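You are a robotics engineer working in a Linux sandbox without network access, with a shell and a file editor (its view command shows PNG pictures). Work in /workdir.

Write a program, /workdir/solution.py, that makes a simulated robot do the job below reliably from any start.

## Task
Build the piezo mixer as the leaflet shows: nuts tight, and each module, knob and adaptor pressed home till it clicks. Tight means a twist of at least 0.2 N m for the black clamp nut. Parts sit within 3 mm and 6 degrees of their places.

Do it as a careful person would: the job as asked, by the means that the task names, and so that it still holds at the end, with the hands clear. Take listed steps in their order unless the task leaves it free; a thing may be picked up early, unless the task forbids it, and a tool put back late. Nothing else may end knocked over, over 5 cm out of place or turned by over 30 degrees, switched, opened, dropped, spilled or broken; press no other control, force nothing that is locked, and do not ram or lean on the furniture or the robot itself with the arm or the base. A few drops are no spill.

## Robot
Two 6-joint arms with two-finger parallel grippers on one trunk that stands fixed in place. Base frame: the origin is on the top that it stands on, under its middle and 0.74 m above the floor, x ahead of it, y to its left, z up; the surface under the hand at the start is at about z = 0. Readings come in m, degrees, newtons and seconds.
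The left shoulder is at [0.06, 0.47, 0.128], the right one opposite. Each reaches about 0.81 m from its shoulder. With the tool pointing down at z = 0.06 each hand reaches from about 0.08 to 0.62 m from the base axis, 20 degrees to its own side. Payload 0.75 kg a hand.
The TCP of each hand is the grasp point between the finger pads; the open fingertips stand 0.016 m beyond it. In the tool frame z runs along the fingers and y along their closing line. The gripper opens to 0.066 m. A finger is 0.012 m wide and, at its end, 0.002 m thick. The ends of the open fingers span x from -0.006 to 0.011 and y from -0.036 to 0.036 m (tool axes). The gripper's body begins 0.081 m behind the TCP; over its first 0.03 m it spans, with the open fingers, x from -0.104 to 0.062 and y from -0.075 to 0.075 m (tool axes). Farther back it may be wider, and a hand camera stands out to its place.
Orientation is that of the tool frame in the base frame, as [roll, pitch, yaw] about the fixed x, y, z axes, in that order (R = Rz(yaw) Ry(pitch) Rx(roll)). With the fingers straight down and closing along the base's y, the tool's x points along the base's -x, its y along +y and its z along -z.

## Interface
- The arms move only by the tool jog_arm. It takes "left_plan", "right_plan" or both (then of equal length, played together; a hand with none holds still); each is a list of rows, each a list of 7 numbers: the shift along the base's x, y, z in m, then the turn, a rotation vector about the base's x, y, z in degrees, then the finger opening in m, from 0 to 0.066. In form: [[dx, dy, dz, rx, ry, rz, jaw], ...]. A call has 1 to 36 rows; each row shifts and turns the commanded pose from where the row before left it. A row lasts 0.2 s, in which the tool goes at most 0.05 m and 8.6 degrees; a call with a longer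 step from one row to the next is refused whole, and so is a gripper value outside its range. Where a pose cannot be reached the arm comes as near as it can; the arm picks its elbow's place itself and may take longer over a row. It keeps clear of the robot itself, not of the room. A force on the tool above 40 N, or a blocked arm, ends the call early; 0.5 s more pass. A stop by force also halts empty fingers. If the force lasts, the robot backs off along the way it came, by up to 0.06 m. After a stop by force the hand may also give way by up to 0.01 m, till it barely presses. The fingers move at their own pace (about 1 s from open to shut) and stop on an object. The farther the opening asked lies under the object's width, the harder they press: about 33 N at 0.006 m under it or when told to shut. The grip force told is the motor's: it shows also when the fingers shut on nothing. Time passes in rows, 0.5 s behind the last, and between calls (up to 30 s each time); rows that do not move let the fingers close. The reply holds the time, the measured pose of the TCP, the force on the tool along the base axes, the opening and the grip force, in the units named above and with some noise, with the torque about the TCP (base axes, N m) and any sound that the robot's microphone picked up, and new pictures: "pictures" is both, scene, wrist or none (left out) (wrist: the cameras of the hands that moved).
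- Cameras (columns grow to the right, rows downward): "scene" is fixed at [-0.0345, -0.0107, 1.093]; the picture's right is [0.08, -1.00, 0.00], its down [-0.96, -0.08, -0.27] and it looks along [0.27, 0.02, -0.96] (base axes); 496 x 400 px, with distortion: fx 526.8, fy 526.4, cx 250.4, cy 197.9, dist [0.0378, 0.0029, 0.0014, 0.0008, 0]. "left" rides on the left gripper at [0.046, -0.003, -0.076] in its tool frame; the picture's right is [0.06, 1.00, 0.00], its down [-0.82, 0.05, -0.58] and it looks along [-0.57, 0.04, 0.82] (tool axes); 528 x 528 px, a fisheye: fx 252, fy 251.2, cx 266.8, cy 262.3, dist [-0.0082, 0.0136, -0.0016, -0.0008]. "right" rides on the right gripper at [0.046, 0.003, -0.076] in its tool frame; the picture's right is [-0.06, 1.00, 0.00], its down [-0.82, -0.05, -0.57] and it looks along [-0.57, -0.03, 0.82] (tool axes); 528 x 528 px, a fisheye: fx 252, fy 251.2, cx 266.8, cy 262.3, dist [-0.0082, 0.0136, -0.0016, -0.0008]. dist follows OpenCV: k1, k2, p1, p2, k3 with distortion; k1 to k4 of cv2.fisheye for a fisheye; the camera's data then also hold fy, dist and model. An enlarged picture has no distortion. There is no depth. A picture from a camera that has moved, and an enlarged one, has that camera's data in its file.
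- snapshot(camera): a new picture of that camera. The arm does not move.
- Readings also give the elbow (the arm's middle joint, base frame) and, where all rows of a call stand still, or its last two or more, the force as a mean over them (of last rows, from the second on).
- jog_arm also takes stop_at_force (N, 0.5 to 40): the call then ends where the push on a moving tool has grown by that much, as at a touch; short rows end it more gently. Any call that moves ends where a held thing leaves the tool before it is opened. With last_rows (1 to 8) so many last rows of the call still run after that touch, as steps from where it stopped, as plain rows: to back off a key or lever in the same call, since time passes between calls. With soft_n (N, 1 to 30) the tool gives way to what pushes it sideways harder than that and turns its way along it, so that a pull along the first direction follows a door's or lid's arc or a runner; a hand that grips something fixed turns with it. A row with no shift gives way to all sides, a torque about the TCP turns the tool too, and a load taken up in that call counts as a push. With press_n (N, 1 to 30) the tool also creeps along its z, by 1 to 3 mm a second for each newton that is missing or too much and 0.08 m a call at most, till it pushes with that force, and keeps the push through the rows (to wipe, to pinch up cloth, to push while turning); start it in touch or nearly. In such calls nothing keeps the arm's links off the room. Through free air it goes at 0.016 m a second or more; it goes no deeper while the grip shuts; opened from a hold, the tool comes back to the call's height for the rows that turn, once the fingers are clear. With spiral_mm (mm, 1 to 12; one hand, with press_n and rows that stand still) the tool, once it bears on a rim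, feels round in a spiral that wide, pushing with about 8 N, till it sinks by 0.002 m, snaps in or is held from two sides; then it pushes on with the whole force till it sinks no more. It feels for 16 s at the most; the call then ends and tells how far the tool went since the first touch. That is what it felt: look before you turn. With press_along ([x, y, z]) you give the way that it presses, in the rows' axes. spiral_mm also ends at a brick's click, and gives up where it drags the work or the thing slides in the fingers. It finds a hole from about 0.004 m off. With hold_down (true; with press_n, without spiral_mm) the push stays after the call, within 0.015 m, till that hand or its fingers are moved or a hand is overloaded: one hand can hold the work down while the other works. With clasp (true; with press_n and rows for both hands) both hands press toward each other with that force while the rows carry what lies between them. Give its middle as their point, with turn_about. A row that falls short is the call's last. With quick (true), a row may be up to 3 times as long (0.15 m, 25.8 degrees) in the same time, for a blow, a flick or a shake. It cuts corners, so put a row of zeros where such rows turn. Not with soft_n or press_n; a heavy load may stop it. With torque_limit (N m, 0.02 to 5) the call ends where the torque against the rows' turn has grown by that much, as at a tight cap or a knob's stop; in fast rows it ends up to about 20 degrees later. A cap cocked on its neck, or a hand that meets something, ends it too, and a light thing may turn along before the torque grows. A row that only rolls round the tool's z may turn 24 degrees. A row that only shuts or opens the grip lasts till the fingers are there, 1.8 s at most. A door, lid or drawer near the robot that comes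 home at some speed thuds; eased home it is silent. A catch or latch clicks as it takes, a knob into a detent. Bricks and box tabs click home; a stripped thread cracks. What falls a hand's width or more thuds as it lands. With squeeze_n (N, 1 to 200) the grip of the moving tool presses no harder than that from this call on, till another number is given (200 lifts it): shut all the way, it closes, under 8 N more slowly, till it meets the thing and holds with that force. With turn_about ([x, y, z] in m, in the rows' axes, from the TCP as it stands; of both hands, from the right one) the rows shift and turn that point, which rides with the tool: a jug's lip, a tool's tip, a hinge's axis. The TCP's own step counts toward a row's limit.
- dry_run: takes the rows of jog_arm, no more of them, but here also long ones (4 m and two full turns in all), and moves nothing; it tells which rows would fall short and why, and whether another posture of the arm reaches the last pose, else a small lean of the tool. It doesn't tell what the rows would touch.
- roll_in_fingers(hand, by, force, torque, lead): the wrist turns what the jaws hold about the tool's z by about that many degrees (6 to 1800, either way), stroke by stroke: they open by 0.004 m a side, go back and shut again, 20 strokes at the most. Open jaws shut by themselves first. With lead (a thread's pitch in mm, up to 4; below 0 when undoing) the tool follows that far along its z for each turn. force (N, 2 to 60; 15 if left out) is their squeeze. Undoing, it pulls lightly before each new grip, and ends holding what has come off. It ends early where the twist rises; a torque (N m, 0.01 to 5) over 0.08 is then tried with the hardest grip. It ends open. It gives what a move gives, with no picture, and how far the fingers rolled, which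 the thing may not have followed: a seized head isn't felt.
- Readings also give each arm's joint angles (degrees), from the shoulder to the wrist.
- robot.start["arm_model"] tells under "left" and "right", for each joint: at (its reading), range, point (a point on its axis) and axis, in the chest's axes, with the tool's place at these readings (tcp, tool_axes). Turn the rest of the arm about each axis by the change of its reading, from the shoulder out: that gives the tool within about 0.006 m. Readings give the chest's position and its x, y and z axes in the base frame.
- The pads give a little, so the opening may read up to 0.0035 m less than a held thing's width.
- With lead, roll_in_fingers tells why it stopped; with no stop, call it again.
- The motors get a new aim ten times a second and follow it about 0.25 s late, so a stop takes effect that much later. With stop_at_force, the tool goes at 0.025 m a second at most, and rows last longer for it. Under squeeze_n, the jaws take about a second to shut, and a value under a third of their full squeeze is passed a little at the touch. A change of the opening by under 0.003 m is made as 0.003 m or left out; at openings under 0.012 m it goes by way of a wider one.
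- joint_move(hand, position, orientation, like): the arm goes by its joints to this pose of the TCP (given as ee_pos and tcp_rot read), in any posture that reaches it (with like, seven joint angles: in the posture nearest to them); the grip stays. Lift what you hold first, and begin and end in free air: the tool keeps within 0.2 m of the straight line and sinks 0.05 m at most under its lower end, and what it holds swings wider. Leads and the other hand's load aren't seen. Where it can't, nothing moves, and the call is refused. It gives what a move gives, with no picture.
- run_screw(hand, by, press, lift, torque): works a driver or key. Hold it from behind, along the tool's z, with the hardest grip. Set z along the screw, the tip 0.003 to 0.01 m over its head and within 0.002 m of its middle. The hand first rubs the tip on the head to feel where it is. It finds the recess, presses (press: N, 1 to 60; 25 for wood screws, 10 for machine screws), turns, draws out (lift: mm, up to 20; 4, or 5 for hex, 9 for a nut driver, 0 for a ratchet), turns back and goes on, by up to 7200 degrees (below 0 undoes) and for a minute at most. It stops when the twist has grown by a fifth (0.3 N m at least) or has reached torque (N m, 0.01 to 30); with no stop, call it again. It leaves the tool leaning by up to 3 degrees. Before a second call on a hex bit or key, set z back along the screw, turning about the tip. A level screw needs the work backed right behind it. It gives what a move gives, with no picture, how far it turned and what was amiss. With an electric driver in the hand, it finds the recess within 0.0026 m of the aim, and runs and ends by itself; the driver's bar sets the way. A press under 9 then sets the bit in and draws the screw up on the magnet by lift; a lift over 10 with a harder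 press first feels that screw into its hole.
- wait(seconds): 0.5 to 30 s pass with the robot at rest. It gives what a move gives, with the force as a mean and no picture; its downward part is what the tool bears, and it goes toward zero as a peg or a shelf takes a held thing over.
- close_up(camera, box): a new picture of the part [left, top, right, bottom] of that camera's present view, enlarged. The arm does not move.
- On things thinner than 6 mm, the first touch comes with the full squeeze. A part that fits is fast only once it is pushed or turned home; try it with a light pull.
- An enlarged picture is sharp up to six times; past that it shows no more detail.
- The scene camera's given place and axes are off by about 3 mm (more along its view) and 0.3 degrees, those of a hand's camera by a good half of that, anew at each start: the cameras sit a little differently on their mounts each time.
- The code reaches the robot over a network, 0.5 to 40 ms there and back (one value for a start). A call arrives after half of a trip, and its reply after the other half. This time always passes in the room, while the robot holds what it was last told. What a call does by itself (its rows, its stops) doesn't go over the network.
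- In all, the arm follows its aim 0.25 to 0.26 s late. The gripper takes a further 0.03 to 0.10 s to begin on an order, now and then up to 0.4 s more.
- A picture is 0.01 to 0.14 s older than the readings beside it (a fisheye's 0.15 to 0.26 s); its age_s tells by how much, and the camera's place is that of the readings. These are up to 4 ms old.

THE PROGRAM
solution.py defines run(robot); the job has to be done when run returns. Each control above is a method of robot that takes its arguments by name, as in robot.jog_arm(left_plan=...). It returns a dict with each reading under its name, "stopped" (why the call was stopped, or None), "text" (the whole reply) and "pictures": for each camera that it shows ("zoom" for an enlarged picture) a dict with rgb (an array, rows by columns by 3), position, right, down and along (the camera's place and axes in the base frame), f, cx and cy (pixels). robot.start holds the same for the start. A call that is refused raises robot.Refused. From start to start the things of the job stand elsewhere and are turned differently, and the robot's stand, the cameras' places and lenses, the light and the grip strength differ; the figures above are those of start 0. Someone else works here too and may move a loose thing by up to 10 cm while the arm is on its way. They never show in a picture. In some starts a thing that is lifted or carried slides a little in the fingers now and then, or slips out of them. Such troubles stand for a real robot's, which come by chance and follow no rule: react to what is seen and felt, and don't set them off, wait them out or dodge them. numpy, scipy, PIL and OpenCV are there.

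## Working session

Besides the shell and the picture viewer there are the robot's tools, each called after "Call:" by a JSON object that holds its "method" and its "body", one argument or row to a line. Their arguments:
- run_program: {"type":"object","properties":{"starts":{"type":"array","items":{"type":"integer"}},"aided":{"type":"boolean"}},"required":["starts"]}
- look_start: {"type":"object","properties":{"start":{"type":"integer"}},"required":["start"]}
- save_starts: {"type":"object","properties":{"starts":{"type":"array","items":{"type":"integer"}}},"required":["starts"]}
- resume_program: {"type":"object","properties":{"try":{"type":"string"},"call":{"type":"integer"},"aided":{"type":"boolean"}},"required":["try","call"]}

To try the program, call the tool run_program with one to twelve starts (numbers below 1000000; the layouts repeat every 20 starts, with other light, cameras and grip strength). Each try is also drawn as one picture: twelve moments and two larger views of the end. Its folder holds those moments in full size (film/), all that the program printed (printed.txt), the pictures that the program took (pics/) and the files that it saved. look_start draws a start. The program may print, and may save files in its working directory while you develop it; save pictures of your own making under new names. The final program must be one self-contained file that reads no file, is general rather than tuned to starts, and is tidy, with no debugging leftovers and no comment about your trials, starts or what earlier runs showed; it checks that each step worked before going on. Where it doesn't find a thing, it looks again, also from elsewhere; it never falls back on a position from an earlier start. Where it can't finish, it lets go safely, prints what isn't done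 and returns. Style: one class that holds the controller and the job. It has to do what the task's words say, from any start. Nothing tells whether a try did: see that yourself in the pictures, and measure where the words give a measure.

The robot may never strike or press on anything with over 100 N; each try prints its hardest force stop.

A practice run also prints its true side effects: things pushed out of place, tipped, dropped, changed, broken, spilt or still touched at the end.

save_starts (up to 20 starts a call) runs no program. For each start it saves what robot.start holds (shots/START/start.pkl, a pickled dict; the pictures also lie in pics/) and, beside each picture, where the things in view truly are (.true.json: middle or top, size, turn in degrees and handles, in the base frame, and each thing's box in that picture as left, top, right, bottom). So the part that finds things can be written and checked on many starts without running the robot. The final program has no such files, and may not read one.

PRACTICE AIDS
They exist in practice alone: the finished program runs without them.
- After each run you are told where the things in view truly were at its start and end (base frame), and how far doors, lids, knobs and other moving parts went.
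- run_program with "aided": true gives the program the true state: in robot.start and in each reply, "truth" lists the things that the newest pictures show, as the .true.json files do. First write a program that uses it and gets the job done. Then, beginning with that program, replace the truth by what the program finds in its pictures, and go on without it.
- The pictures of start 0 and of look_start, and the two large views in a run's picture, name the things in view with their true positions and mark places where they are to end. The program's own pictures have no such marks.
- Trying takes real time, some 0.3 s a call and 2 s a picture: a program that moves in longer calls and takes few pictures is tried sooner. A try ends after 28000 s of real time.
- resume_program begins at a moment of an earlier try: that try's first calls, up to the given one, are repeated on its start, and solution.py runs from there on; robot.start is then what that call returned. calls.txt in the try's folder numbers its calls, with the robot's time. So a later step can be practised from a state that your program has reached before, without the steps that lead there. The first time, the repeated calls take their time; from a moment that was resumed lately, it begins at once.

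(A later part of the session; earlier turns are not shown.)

```bash
cd /workdir && sed -n 560,1120p final.py
```

```text
def between(start, end, pace, swing):
    """Poses on the straight way from one to another, at most a pace and a swing apart."""
    way = shortfall(start, end)
    count = int(max(np.linalg.norm(way[:3]) / pace, np.linalg.norm(way[3:]) / swing)) + 1
    return [shifted(start @ pose(turn=t * way[3:]), t * way[:3]) for t in np.arange(1, count + 1) / count]


# ---------------------------------------------------------------- the kit
# x points away from the robot. The console's, the rack's and the bar's origins lie on their tops,
# a module's under its plate, a knob's and a nut's at the bottom, an adaptor's at the foot of its body.

COLOURS = ("red", "yellow", "green", "blue", "white")
SLOTS = (72, 36, 0, -36, -72)
JACKS = [(-54, y) for y in SLOTS[:4]]
STUDS = [(56, 106), (56, -106)]
RACK_HOLES = (66, 22, -22, -66)


def console_shape(step):
    return shape(
        step, boxes=[(-75, 75, -122, 122, -35, 0)],
        rods=[(*jack, 7.5, 0, 2) for jack in JACKS]
        + [(*stud, *rod) for stud in STUDS for rod in ((7, 0, 3.3), (3, 3.3, 31))],
        frames=[frame for y in SLOTS for frame in ((-12.6, 52.6, y - 12.6, y + 12.6, 0),
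                                                   (-34, -27, y - 13, y + 13, 0.3))],
        rings=[(*jack, 4.7, 2) for jack in JACKS] + [(*stud, 2, 32.5) for stud in STUDS])


def module_shape(step):
    return shape(step, boxes=[(-32, 32, -12, 12, -24.4, 0), (-42, 43, -17, 17, 0, 2.5), (-1.8, 21.8, -6, 6, 2.5, 18)],
                 rods=[(-25, 0, 5, 2.5, 4.3), (-25, 0, 3, 4.3, 13.9)], frames=[(-30, 30, -10, 10, -26.4)],
                 rings=[(-25, 0, 2, 14.9)])


def knob_shape(step):
    return shape(step, rods=[(0, 0, 9.5, 0, 16.6), (0, 0, 8.3, 17.8, 17.85)], rings=[(0, 0, 9.5, 10.4), (0, 0, 3.1, 0)])


def nut_shape(step):
    return shape(step, rods=[(0, 0, 12.65, 3.5, 14), (0, 0, 7, 0, 3.5)], rings=[(0, 0, 3.5, 14)])


def bar_shape(step):
    return shape(step, boxes=[(-7, 7, -118, 118, -12, 0)], rings=[(0, y, 4, 0) for _, y in STUDS])


def adaptor_shape(step):
    return shape(step, rods=[(0, 0, 3.17, -25, 0), (0, 0, 6.9, 0, 25.7), (0, 0, 4.1, 25.7, 34)], rings=[(0, 0, 1.7, 34)])


def rack_shape(step):
    return shape(step, boxes=[(-12, 12, -82, 82, -28, 0)])


def finger_shape(gap):
    """Both fingers in the tool's frame, as stairs of boxes."""
    boxes = []
    for low, high in ((8, 16), (-2, 8), (-14, -2), (-30, -14), (-48, -30), (-75, -48)):
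        back = 16 - (low + high) / 2
        wide, thick = 5.5 + 0.3 * back, min(2 + 0.33 * back, 21)
        boxes += [(2 - wide, 2 + wide, *sorted((side * gap / 2, side * (gap / 2 + thick))), low, high)
                  for side in (-1, 1)]
    return shape(12, boxes=boxes)


@functools.lru_cache
def hand_balls(gap):
    """The hand's surface as balls in the tool's frame; they swell with the distance from the fingertips."""
    corners = lambda x0, x1, y0, y1, z: [(x, y, z) for x in (x0, x1) for y in (y0, y1)]
    slices = []
    for back in (0, 3, 6, 9, 13, 17, 22, 28, 35, 43, 52, 62, 74, 88):
        wide, thick = 5.3 + 0.3 * back, min(2 + 0.33 * back, 21)
        slices += [(2.5 - wide, 2.5 + wide, side * gap / 2, side * (gap / 2 + thick), 16 - back) for side in (-1, 1)]
    for *sides, z0, z1 in ((-32, 32, -75, 75, -110, -75), (32, 62, -22, 22, -115, -70),
                           (-106, -32, -25, 25, -140, -92), (-45, 45, -45, 45, -240, -110)):
        slices += [(*sides, z) for z in np.linspace(z0, z1, 2 + (z1 - z0) // 25)]
    points = np.vstack([np.vstack([corners(*s), frame_points(*s, 3.5 + (16 - s[4]) / 9)[:, :3]]) for s in slices])
    return np.column_stack([points, np.clip(0.07 * (6 - points[:, 2]), 0, 10)])


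MAT_TOP, CONSOLE_TOP = 9.0, 44.5
CONSOLE, RACK = console_shape(2), rack_shape(3)
MAT = shape(10, boxes=[(-160, 160, -340, 340, -MAT_TOP, 0)])
LEAFLET = shape(8, boxes=[(0, 3, -210, 210, 0, 297)])
WALLS = shape(200, boxes=[(370, 600, -900, 900, 0, 900), (305, 600, -900, 900, 330, 440),  # from the mat; with the sill
                          (-900, 600, -900, -640, 0, 900)])
POLE = shape(50, rods=[(0, 0, 50, 0, 90), (0, 0, 25, 90, 800)])
ARM_BASE = shape(50, rods=[(0, 0, 120, 0, 60), (0, 0, 85, 60, 170)])


HUES = unit(np.array([(1, -0.05), (0.1, -1), (-0.9, -0.43), (-0.62, 0.78)]))  # as log(R / G) and log(B / G)
PALEST = np.array([0.2, 0.2, 0.2, 0.33])                                      # below these a part is white


def tint_of(colours):
    """How strongly some pixels show red, yellow, green and blue; glare may have bleached most of them."""
    if len(colours) < 30:
        return np.zeros(4)
    chroma = np.log((colours[:, [0, 2]] + 8) / (colours[:, [1]] + 8))
    return np.percentile(chroma @ HUES.T - np.abs(chroma @ (HUES[:, ::-1] * (1, -1)).T), 75, axis=0)


def colour_of(tint):
    return COLOURS[np.argmax(np.r_[tint - PALEST, 0])]


def knob_way_up(view, frame):
    """A knob's pose, turned over if the end that faces the camera calls for it: only the bottom has a hole."""
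    local = inverse(view.pose) @ frame
    facing = -unit(carry(local, (0, 0, 9))) @ local[:3, 2]
    light = [np.median(sample(view.soft, project(view, carry(local, ring_points(0, 0, r, 17.85 * (facing > 0), 1)[:, :3])))
                       .sum(axis=1)) for r in (1.5, 5.5)]
    if abs(facing) > 0.35 and (light[0] < 0.85 * light[1]) == (facing > 0):
        return frame @ pose(17.85 * Z, 180 * X)
    return frame


def resting(solid, turn):
    """The pose of a shape that lies on the origin, turned by a rotation vector."""
    frame = pose(turn=turn)
    return shifted(frame, -carry(frame, solid.middle) * (1, 1, 0) - carry(frame, solid.edges[:, :3])[:, 2].min() * Z)


def grips(at, yaws, leans, depth, width):
    """Poses of the TCP in a part's frame, with the fingertips a depth beyond a point and the width they meet."""
    return [(hand_pose(at, yaw, sign * lean) @ pose((-2.5, 0, depth - 16)), width)
            for yaw in yaws for lean in leans for sign in ((1, -1) if lean else (1,))]


def kind_of(name, make, step, symmetry, tilts, rests, holds, seats, entry, painted=()):
    """All that is known of one kind of part.

    symmetry: turning it by this angle about its z changes nothing. tilts: how it may be found lying.
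    rests: how it may be set down. entry: its height over the seat when it first meets the console.
    painted: the pieces of its shape that show its colour.
    """
    solid = make(step)

    def lying(tilts, step):
        yaws = lambda tilt: range(0, 360 if tilt % 180 else max(symmetry, step), step)
        return [pose(turn=yaw * Z) @ resting(solid, tilt * X) for tilt in tilts for yaw in yaws(tilt)]

    widths, holds = [width for _, width in holds], np.array([hold for hold, _ in holds])
    rests, spins = np.array(lying(rests, 30)), np.array([pose(turn=spin * Z) for spin in range(0, 360, symmetry)])
    return SimpleNamespace(
        name=name, shape=solid, rough=make(3 * step), round=symmetry < 20, painted=painted,
        spins=spins,
        lies=lying(tilts, 20 if solid.radius < 30 else 10 if solid.radius < 80 else 4), rests=rests,
        holds=holds, widths=widths,
        seats={label: pose(at) for label, at in seats.items()}, entry=entry)


MODULE = kind_of(
    "module", module_shape, 1.5, 360, (0, 78, -78), (0, 78, -78),
    grips((10, 0, 11.5), (0, 180), (0, 10, 20), 6.5, 12)
    + grips((10, 0, 11.5), (90, -90), (0, 15, 33, 39, 45, 58, 72), 5.5, 23.6)
    + [(pose((10, 0, -4.2), side * 90 * X) @ hold, width)
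       for side in (1, -1) for hold, width in grips((0, 0, 0), (0, 180), (0, 15, 30), 4, 44.4)],
    {colour: (20, y, 0) for colour, y in zip(COLOURS, SLOTS)}, 26.4, painted=(1, 2))
BAR = kind_of(
    "locking bar", bar_shape, 2, 180, (0,), (0,),
    [hold for y in (0, 18, -18) for hold in grips((0, y, -4), (90,), (0, 10, 20, 30), 4, 14)],
    {"only": (56, 0, 15)}, 29.5)
NUT = kind_of(
    "clamp nut", nut_shape, 0.8, 15, (0, 30), (0,),
    grips((-2, 0, 10), (0,), (0, 15, 30, 45), 4.5, 25.6),
    {side: (*stud, 15) for side, stud in zip(("left", "right"), STUDS)}, 17.5)
KNOB = kind_of(
    "knob", knob_shape, 0.7, 15, (0, 90, 180), (0, 90),
    grips((0, 0, 10), (0,), (0, 10, 20, 40, 45, 50, 70, 90, 135, 160), 4.5, 19),
    {colour: (-5, y, 5) for colour, y in zip(COLOURS, SLOTS)}, 9.9, painted=(0, 1))
ADAPTOR = kind_of(
    "adaptor", adaptor_shape, 0.8, 15, (90,), (90,),
    grips((0, 0, 17), (0,), (0, 10, 20, 40, 45, 50, 90), 4, 13.8),
    {f"IN {n + 1}": (*jack, 2) for n, jack in enumerate(JACKS)}, 26)
PUSH = 33     # the most with which a part is pressed home, N
TWIST = 0.3   # what a tight nut must withstand by the wrist's reading, N m
STROKE = 320  # how far the wrist turns a nut with one grip
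STEPS = (MODULE, BAR, NUT, KNOB, ADAPTOR)


class Setback(Exception):
    """A step did not work out; the job goes on from what is then seen."""


class MixerBuilder:
    """Controls both arms, keeps track of what stands where, and does the job."""

    def __init__(self, robot):
        self.robot = robot
        self.arms = {side: arm_of(robot.start, side) for side in ("left", "right")}
        self.console = self.mat = self.leaflet = self.rack = None
        self.built = CONSOLE   # the console with all that has been fitted to it
        self.parts = []        # the loose parts that have been found
        self.unfilled = {kind.name: dict(kind.seats) for kind in STEPS}
        self.clicked = False
        self.setbacks = 0      # since a part last went home
        self.attempt = None    # the arm and the pose at which it is about to work
        self.failures = []     # the attempts that went wrong
        self.last_seen = None  # where a part went missing
        self.examined = []

    # ------------------------------------------------------------ what stands where

    def things(self, but=None):
        """Shape and pose of all that is known to stand on the table."""
        fixtures = [(self.built, self.console), (RACK, self.rack), (MAT, self.mat), (WALLS, self.mat),
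                    (LEAFLET, self.leaflet), (POLE, pose()),
                    *((ARM_BASE, pose(arm.shoulder * (1, 1, 0))) for arm in self.arms.values())]
        return [(solid, frame) for solid, frame in fixtures if frame is not None] + self.loose(but)

    def loose(self, but=None):
        return [(part.kind.shape, part.pose) for part in self.parts if part is not but]

    def lose(self, part):
        """Forget a part that is no longer where it was known to be."""
        self.parts = [other for other in self.parts if other is not part]
        self.last_seen = part.pose[:3, 3]

    def room(self, arm, tool, things, jaw=None):
        """How much room the hand, its load and the forearm have at a pose."""
        hand = hand_balls(round(jaw or (arm.gap if arm.held else arm.jaw)))
        _, elbow, wrist, _ = links(arm, joints(arm, tool))
        balls = [np.column_stack([carry(tool, hand[:, :3]), hand[:, 3]]),
                 np.column_stack([np.linspace(wrist[:3, 3], elbow[:3, 3], 8), [50] * 7 + [105]])]
        if arm.held and not jaw:
            points = carry(tool @ inverse(arm.hold), arm.held.kind.rough.edges[:, :3])
            balls.append(np.column_stack([points, np.zeros(len(points))]))
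        balls = np.vstack(balls)
        return clearance(balls, things, min(30, (balls[:, 2] - balls[:, 3]).min()))

    # ------------------------------------------------------------ moving

    def call(self, control, **arguments):
        try:
            reply = getattr(self.robot, control)(**arguments)
        except self.robot.Refused as refusal:
            raise Setback(f"the robot refused a call: {refusal}") from None
        for side, arm in self.arms.items():
            if side + "_ee_pos" in reply:
                arm.read = read_pose(reply, side)
                arm.pose = true_pose(arm, arm.read, arm.error)
                arm.gap = 1000 * reply[side + "_finger_gap"]
                arm.force = np.array(reply[side + "_force"])
                arm.twist = reply[side + "_torque"][2]
                if arm.held:
                    arm.held.pose = arm.pose @ inverse(arm.hold)
        self.clicked |= "snap" in reply["text"] or "click" in reply["text"]
        return reply

    def send(self, arm, aims, swing=8.3, **options):
        """Run the commanded pose through a list of poses; tells whether a stop that was asked for has ended it."""
        aims = [arm.aim] + [aim for start, end in zip([arm.aim, *aims], aims) for aim in between(start, end, 48, swing)]
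        for first in range(0, len(aims) - 1, 36):
            batch = aims[first:first + 37]
            rows = [[*((end - start)[:3, 3] / 1000).tolist(), *turn_of(end @ inverse(start)).tolist(), arm.jaw / 1000]
                    for start, end in zip(batch, batch[1:])]
            reply = self.call("jog_arm", **{arm.side + "_plan": rows}, **options)
            arm.aim = batch[-1]
            trouble = reply["stopped"] or "out of reach" in reply["text"] and "out of reach"
            if trouble or "is now the measured one" in reply["text"]:
                rebase(arm)
            if arm.held and (arm.gap < arm.held.width - 5 or "left the tool" in str(trouble)):
                part, arm.held, self.attempt = arm.held, None, None
                self.lose(part)
                raise Setback(f"the {part.kind.name} slipped out of the {arm.side} hand")
            if trouble and ("spiral_mm" in options or "torque_limit" in options and "torque" in trouble):
                return True
            if trouble:
                raise Setback(f"the {arm.side} hand stopped: {trouble}")
        return False

    def follow(self, arm, path):
        """Lead the joints along a path. Where one turns back, its friction is taken up first."""
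        aims = []
        for q in np.clip(path, arm.low - 5, arm.high + 5) - arm.error[:6]:
            before, arm.way = arm.way, np.clip(arm.way + (q - arm.meant) / FINEST, -1, 1)
            if np.abs(arm.way - before)[1:3].max() > 1:
                aims.append(command(arm))
            arm.meant = q
            aims.append(command(arm))
        self.send(arm, aims + aims[-1:])

    def learn(self, arm, gain):
        arm.bias = arm.bias + gain * shortfall(arm.read, links(arm, arm.meant)[3])

    def glide(self, arm, goal, pace=12.0):
        """Move straight to a pose."""
        self.follow(arm, [joints(arm, step) for step in between(intended(arm), goal, pace, 5)])

    def settle(self, arm, goal, within, tries=6):
        """Come down on a pose, each time with the same run-up, until the hand rests close enough to it."""
        q = joints(arm, goal)
        for attempt in range(tries):
            if attempt:
                self.learn(arm, max(1 / attempt, 0.5))
            self.follow(arm, [joints(arm, step) for step in between(intended(arm), links(arm, q + RUN_UP)[3], 10, 5)]
                        + [q + RUN_UP * share for share in (1, 0.8, 0.6, 0.4, 0.2, 0)])
            miss = shortfall(arm.pose, goal)
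            if np.hypot(*miss[:2]) < within * (1 + 0.1 * attempt) and abs(miss[2]) < 1.2 and np.abs(miss[3:]).max() < 0.7:
                return

    def relax(self, arm):
        """Stop leaning on the joints' friction, which gives way as soon as the fingers or the wrist shake the arm."""
        arm.way = 0.4 * arm.way
        self.send(arm, [command(arm)])

    def roll(self, arm, by, pace=20.0, **options):
        """Turn the last joint alone; tells whether the twist has stopped it."""
        aims = []
        for _ in range(3):
            arm.meant = arm.meant + by / 3 * np.eye(6)[5]
            aims.append(command(arm))
        return self.send(arm, aims, pace, **options)

    def lower(self, arm, depth, pace=3.0):
        """Sink by up to some depth, a step at a time; tells whether something has stopped the hand."""
        start, force = intended(arm), arm.force[2]
        head_start = (arm.pose - start)[2, 3]
        for step in between(start, shifted(start, -depth * Z), pace, 5):
            self.glide(arm, step, 1.6)
            lag = (arm.pose - step)[2, 3] - head_start
            if lag > 4.5 or arm.force[2] - force > 5:
                return True
        return False

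    def feel(self, arm, within):
        """Feel round for a hole in which the held part can sink."""
        self.send(arm, [arm.aim] * 8, press_n=9, press_along=[0, 0, -1], spiral_mm=within)

    def bear(self, arm, effort):
        """Exert a force from the height that the hand is at; the softness of the joints meters it."""
        here = shifted(intended(arm), (arm.pose - intended(arm))[2, 3] * Z)
        arm.meant, arm.way = joints(arm, here) - arm.error[:6], np.array([0, 1, 1, 0, -1, 0])
        aim = command(arm, leverage(arm, joints(arm, here), here[:3, 3] - 15 * Z) @ effort / STIFFNESS)
        self.send(arm, [*between(arm.aim, aim, 4, 0.7), aim])

    def push(self, arm, most):
        """Push straight down, harder and harder, until it clicks or the force is at its most; then ease off."""
        effort = -4 * Z
        while effort[2] > -most - 15 and arm.force[2] < most and not self.clicked:
            effort += np.r_[0.4 * arm.force[:2], -min(4, most + 1 - arm.force[2])]
            self.bear(arm, effort)
        if self.clicked:
            effort[2] = max(effort[2], -25)
            self.bear(arm, effort)
        self.bear(arm, effort + np.r_[0.4 * arm.force[:2], max(arm.force[2] - 3, 0)])

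    def route(self, arm, goal):
        """A joint path to a pose that keeps clear of everything, rising and drawing in as far as it has to."""
        if slack(arm, goal) < -2:
            raise Setback(f"the {arm.side} hand cannot reach that far")
        things = self.things(arm.held)
        ends = [arm.pose, goal]
        tight = [min(self.room(arm, end, things) - 3, 20) for end in ends]
        best = -18, None
        for rise, draw in ((0, 0), (40, 0), (40, 25), (90, 0), (90, 50), (10, 60), (60, 120), (140, 100), (10, 150),
                           (100, 220), (200, 200)):
            bends = [shifted(end, rise * Z - unit((end[:3, 3] - arm.shoulder) * (1, 1, 0))
                             * np.clip(np.hypot(*(end[:2, 3] - arm.shoulder[:2])) - 260, 0, draw)) for end in ends]
            if best[0] >= 0 or rise and min(slack(arm, bend) for bend in bends) < -3:
                continue
            stops = [joints(arm, stop) for stop in (ends[0], *bends, ends[1])]
            path = np.vstack([np.linspace(a, b, 1 + int(np.ceil(np.abs(b - a) @ STRIDE)))[1:]
                              for a, b in zip(stops, stops[1:])])
            spare = 0
            for tool in (links(arm, q)[3] for q in path):
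                if spare > best[0]:
                    room = self.room(arm, tool, things)
                    wanted = min(20, *(least + 0.15 * np.linalg.norm((tool - end)[:3, 3]) for least, end in zip(tight, ends)))
                    spare = min(spare, room - wanted if room > min(*tight, 4) else -np.inf)
            if spare > best[0]:
                best = spare, path
        if best[1] is None:
            raise Setback(f"the {arm.side} hand has no free way")
        return best[1]

    def travel(self, arm, goal):
        """Take a hand through free air to a pose, after parking the other one."""
        for other in self.arms.values():
            if other is not arm and not other.parked:
                self.park(other)
        arm.parked = False
        self.follow(arm, self.route(arm, goal))
        self.learn(arm, 0.6)

    def park(self, arm):
        self.follow(arm, self.route(arm, hand_pose(arm.shoulder + (220, -60 * arm.sign, 110), -15 * arm.sign)))
        arm.parked = True

    def set_jaw(self, arm, opening, **options):
        arm.jaw = float(np.clip(opening, 0, OPEN))
        self.send(arm, [arm.aim], **options)

    # ------------------------------------------------------------ pictures

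    def picture(self, arm, points=None, margin=1.15):
        """A picture from a hand's camera: all of it, or enlarged around some points."""
        if points is None:
            view = view_of(self.call("snapshot", camera=arm.side)["pictures"][arm.side])
        else:
            size = arm.lens.size
            pixels = project(arm.lens, carry(inverse(arm.pose @ arm.mount), points))
            low, high = np.clip([pixels.min(axis=0), pixels.max(axis=0)], 0, size)
            half = size / 2 * np.clip((margin * (high - low) / size).max(), 1 / 6, 0.6)
            middle = np.clip((low + high) / 2, half, size - half)
            box = np.round(np.r_[middle - half, middle + half]).astype(int).tolist()
            view = view_of(self.call("close_up", camera=arm.side, box=box)["pictures"]["zoom"])
        view.given = view.pose
        view.pose = true_camera(arm, arm.read, view.given, arm.error)
        view.others = [(finger_shape(arm.gap), arm.pose)]
        return view

    def view_from_above(self, arm, target, away, yaw=0.0, lean=0.0, ahead=0.0):
        """Bring a hand's camera over a point, tipping the hand as far as reach and room require.

        ahead is the angle by which the point lies off the fingers' direction, toward the picture's middle.
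        """
        across = np.cross(unit((target - arm.shoulder) * (1, 1, 0)), Z)
        for tip, nearer in sorted(itertools.product((0, 6, 12, 18, 24, 32, -10, -20), (1, 0.85)),
                                  key=lambda way: abs(way[0]) - 100 * way[1]):
            tool = pose(turn=tip * across) @ hand_pose((0, 0, 0), yaw, lean)
            sight = (tool @ pose(turn=-ahead * Y))[:3, 2]
            tool = shifted(tool, target - away * nearer * sight - (tool @ arm.mount)[:3, 3])
            if slack(arm, tool) > 4 and self.room(arm, tool, self.things(arm.held)) > 20:
                self.travel(arm, tool)
                return True
        return False

    def search(self, view, solid, guesses, reach, spread, others=(), keep=6):
        """Slide a shape over a picture from each guess, by up to reach mm, and fit it at the best places."""
        back = inverse(view.pose)
        others = [*view.others, *others]
        pixels = reach * view.focal[0] / np.linalg.norm((back @ guesses[0])[:3, 3])
        shrink = max(1, round(pixels / 16))
        found = [(score, view.pose @ frame, guess) for guess in guesses for score, frame in slide_edges(
            view, solid, back @ guess, [(s, back @ f) for s, f in others], pixels, shrink)]
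        found.sort(key=lambda item: -item[0])
        reaches = np.geomspace(2 + 3 * shrink, 2, 7)
        return best_of(*(fit_edges([(view, others)], solid, level(view, frame, guess), spread, reaches, guess)
                         for _, frame, guess in found[:keep]))

    def solve_arms(self):
        """The joint offsets and the console's pose that explain best where the cameras saw the console."""
        arms = list(self.arms.values())
        sigma = np.r_[np.tile([1, 1, 1, 3, 2, 3, 1.7, 1.7, 1.7, 0.2, 0.2, 0.2], 2), 50, 50, 0.3, 0.05, 0.05, 10]
        guess = pose((*self.console[:2, 3], CONSOLE_TOP), heading(self.console[:3, 0]) * Z)

        def residuals(x):
            console = guess @ pose(x[24:27], x[27:])
            misses = [offset(true_camera(arm, read, read, x[12 * i:12 * i + 12]), console @ tool)
                      / np.repeat([0.4, 0.13], 3) for i, arm in enumerate(arms) for read, tool in arm.fixes]
            return np.concatenate([x / sigma, *(miss / (1 + miss @ miss / 40) ** 0.25 for miss in misses)])

        x = least_squares(residuals, np.r_[arms[0].error, arms[1].error, np.zeros(6)], x_scale=sigma, max_nfev=10).x
        self.console = guess @ pose(x[24:27], x[27:])
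        for i, arm in enumerate(arms):
            arm.error = x[12 * i:12 * i + 12]
            arm.pose = true_pose(arm, arm.read, arm.error)

    def sure(self, fit, least=0.55):
        """Whether a fit is good enough. After setbacks less is asked, as the light may hide some edges."""
        return fit.share > least - 0.03 * min(self.setbacks, 5)

    def find_console(self, arm):
        """Look for the console all over the middle of the table."""
        best, spread = NO_FIT, [60, 60, 1.5, 0.3, 0.3, 6] if arm.fixes else [60, 60, 15, 5, 5, 6]
        for x, y in ((320, 50), (260, 120), (380, 120)):
            self.view_from_above(arm, np.array([x, y * arm.sign, CONSOLE_TOP]), 290, -15 * arm.sign)
            guesses = [pose((x + dx, dy, CONSOLE_TOP), yaw * Z)
                       for dx in (0, -70, 70) for dy in (0, -80, 80) for yaw in range(-30, 31, 5)]
            fit = self.search(self.picture(arm), self.built, guesses, 45, spread, self.loose(), 10)
            best = max(best, fit, key=lambda fit: fit.share)
            if best.share > 0.7:
                break
        if not self.sure(best, 0.5):
            raise Setback("the console is not to be seen")
        return best.pose

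    def calibrate(self, arm):
        """Learn where a hand truly is by looking at the console from several sides."""
        self.console = self.find_console(arm)
        for yaw, lean, y, away in ((0, 10, 40, 240), (-110, -10, 40, 190), (-20, 28, 70, 180), (80, 10, 50, 180),
                                   (130, 22, 70, 180), (-30, -18, 0, 180), (-70, 15, 80, 170), (30, 0, 90, 170)):
            target = carry(self.console, (-10, y * arm.sign, 0))
            if len(arm.fixes) >= 6 or not self.view_from_above(arm, target, away, yaw * arm.sign, lean):
                continue
            view = self.picture(arm, target + [(x, y, 0) for x in (-65, 70) for y in (-80, 80)], 1.0)
            fit = self.search(view, self.built, [self.console @ pose(turn=turn * Z) for turn in (0, -2, 2)], 16,
                              [20] * 3 + [8] * 3)
            if fit.share > 0.7:
                arm.fixes.append((arm.read, inverse(fit.pose) @ view.pose @ inverse(view.given) @ arm.read))
                self.solve_arms()
                self.mat = self.console @ pose((-10, 0, MAT_TOP - CONSOLE_TOP))
                self.leaflet = self.mat @ pose((172, 0, -MAT_TOP), 25 * Y)
        if len(arm.fixes) < 4:
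            raise Setback(f"the {arm.side} camera did not see the console well enough")

    # ------------------------------------------------------------ finding the parts

    def ground(self, start, direction):
        """Where a ray first meets the table or something fixed on it."""
        fixed = [(self.built, self.console), (MAT, self.mat)]
        hits = [cast(solid, carry(inverse(frame), start), direction[None] @ frame[:3, :3]).min()
                for solid, frame in fixed]
        return start + direction * min(*hits, start[2] / max(-direction[2], 1e-3))

    def in_the_way(self, view, at, but=None):
        """The things around a point that may hide what lies there."""
        return view.others + [(solid, frame) for solid, frame in self.things(but) if solid is not MAT
                              and distance(solid, carry(inverse(frame), [at]))[0] < 90]

    def identify(self, view, at, kind, reach):
        """The best fit of a part of some kind, however it lies, near a point."""
        others = self.in_the_way(view, at)
        floors = {round(self.ground(at + (dx, dy, 100), -Z)[2]) for dx in (-6, 6) for dy in (-6, 6)}
        lies = [shifted(lie, (*at[:2], floor)) for floor in {min(floors), max(floors)} for lie in kind.lies]
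        rough = self.search(view, kind.rough, lies, reach, [60, 60, 4, 12, 12, 12], others, 8)
        if not rough.share:
            return rough
        if kind is MODULE and rough.share > 0.3:
            pivot = pose(carry(rough.pose, kind.shape.middle))
            rolls = [pivot @ pose(turn=yaw * Z) @ pose(turn=roll * rough.pose[:3, 0]) @ inverse(pivot) @ rough.pose
                     for roll in range(-24, 25, 8) for yaw in (0, 180)]
            starts = [shifted(roll, rise * unit(view.pose[:3, 3] - at)) for roll in rolls for rise in (-6, 0, 6)]
            rough = best_of(rough, self.search(view, kind.rough, starts, 10, [10, 10, 4, 6, 6, 6], others))
        start = knob_way_up(view, rough.pose) if kind is KNOB else rough.pose
        return best_of(*(fit_edges([(view, others)], kind.shape, start @ pose(turn=spin * Z), [5, 5, 3, 8, 8, 8], (4, 3, 2, 2))
                         for spin in ((0, 180) if kind is MODULE else (0,))))

    def note_colour(self, part, view, frame):
        if part.kind.painted:
            others = self.in_the_way(view, frame[:3, 3], part)
            tint = tint_of(painted_pixels(view, part.kind.shape, frame, part.kind.painted, others))
            part.tint = np.maximum(part.tint, tint)

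    def add_part(self, kind, fit):
        """Enter a part that was seen, unless a better find takes up its place."""
        middle = carry(fit.pose, [kind.shape.middle])
        rivals = [part for part in self.parts if distance(part.kind.shape, carry(inverse(part.pose), middle))[0] < 2
                  or distance(kind.shape, carry(inverse(fit.pose) @ part.pose, [part.kind.shape.middle]))[0] < 2]
        part = SimpleNamespace(kind=kind, pose=fit.pose, score=fit.score, tint=np.zeros(4),
                               width=0, misses=0, pushes=0, fast=False)
        if all(rival.score < fit.score for rival in rivals):
            self.parts = [other for other in self.parts if not any(other is rival for rival in rivals)] + [part]
        return part

    def nearest_arm(self, at):
        return min(self.arms.values(), key=lambda arm: np.linalg.norm(at - arm.shoulder) + 80 * arm.parked)

    def looks_at(self, at, radius):
        """Close pictures of a place from one side after another."""
        arm = self.nearest_arm(at)
        if arm.jaw < OPEN:
            self.set_jaw(arm, OPEN)
        for turn in np.roll((40, -40, -120, 120, 0, 180), -self.setbacks):
            if self.view_from_above(arm, at, 190, wrapped(heading(at - arm.shoulder) + turn), ahead=18):
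                yield self.picture(arm, at + radius * np.array([X, -X, Y, -Y]), 1.0)

    def examine(self, at, kinds):
```

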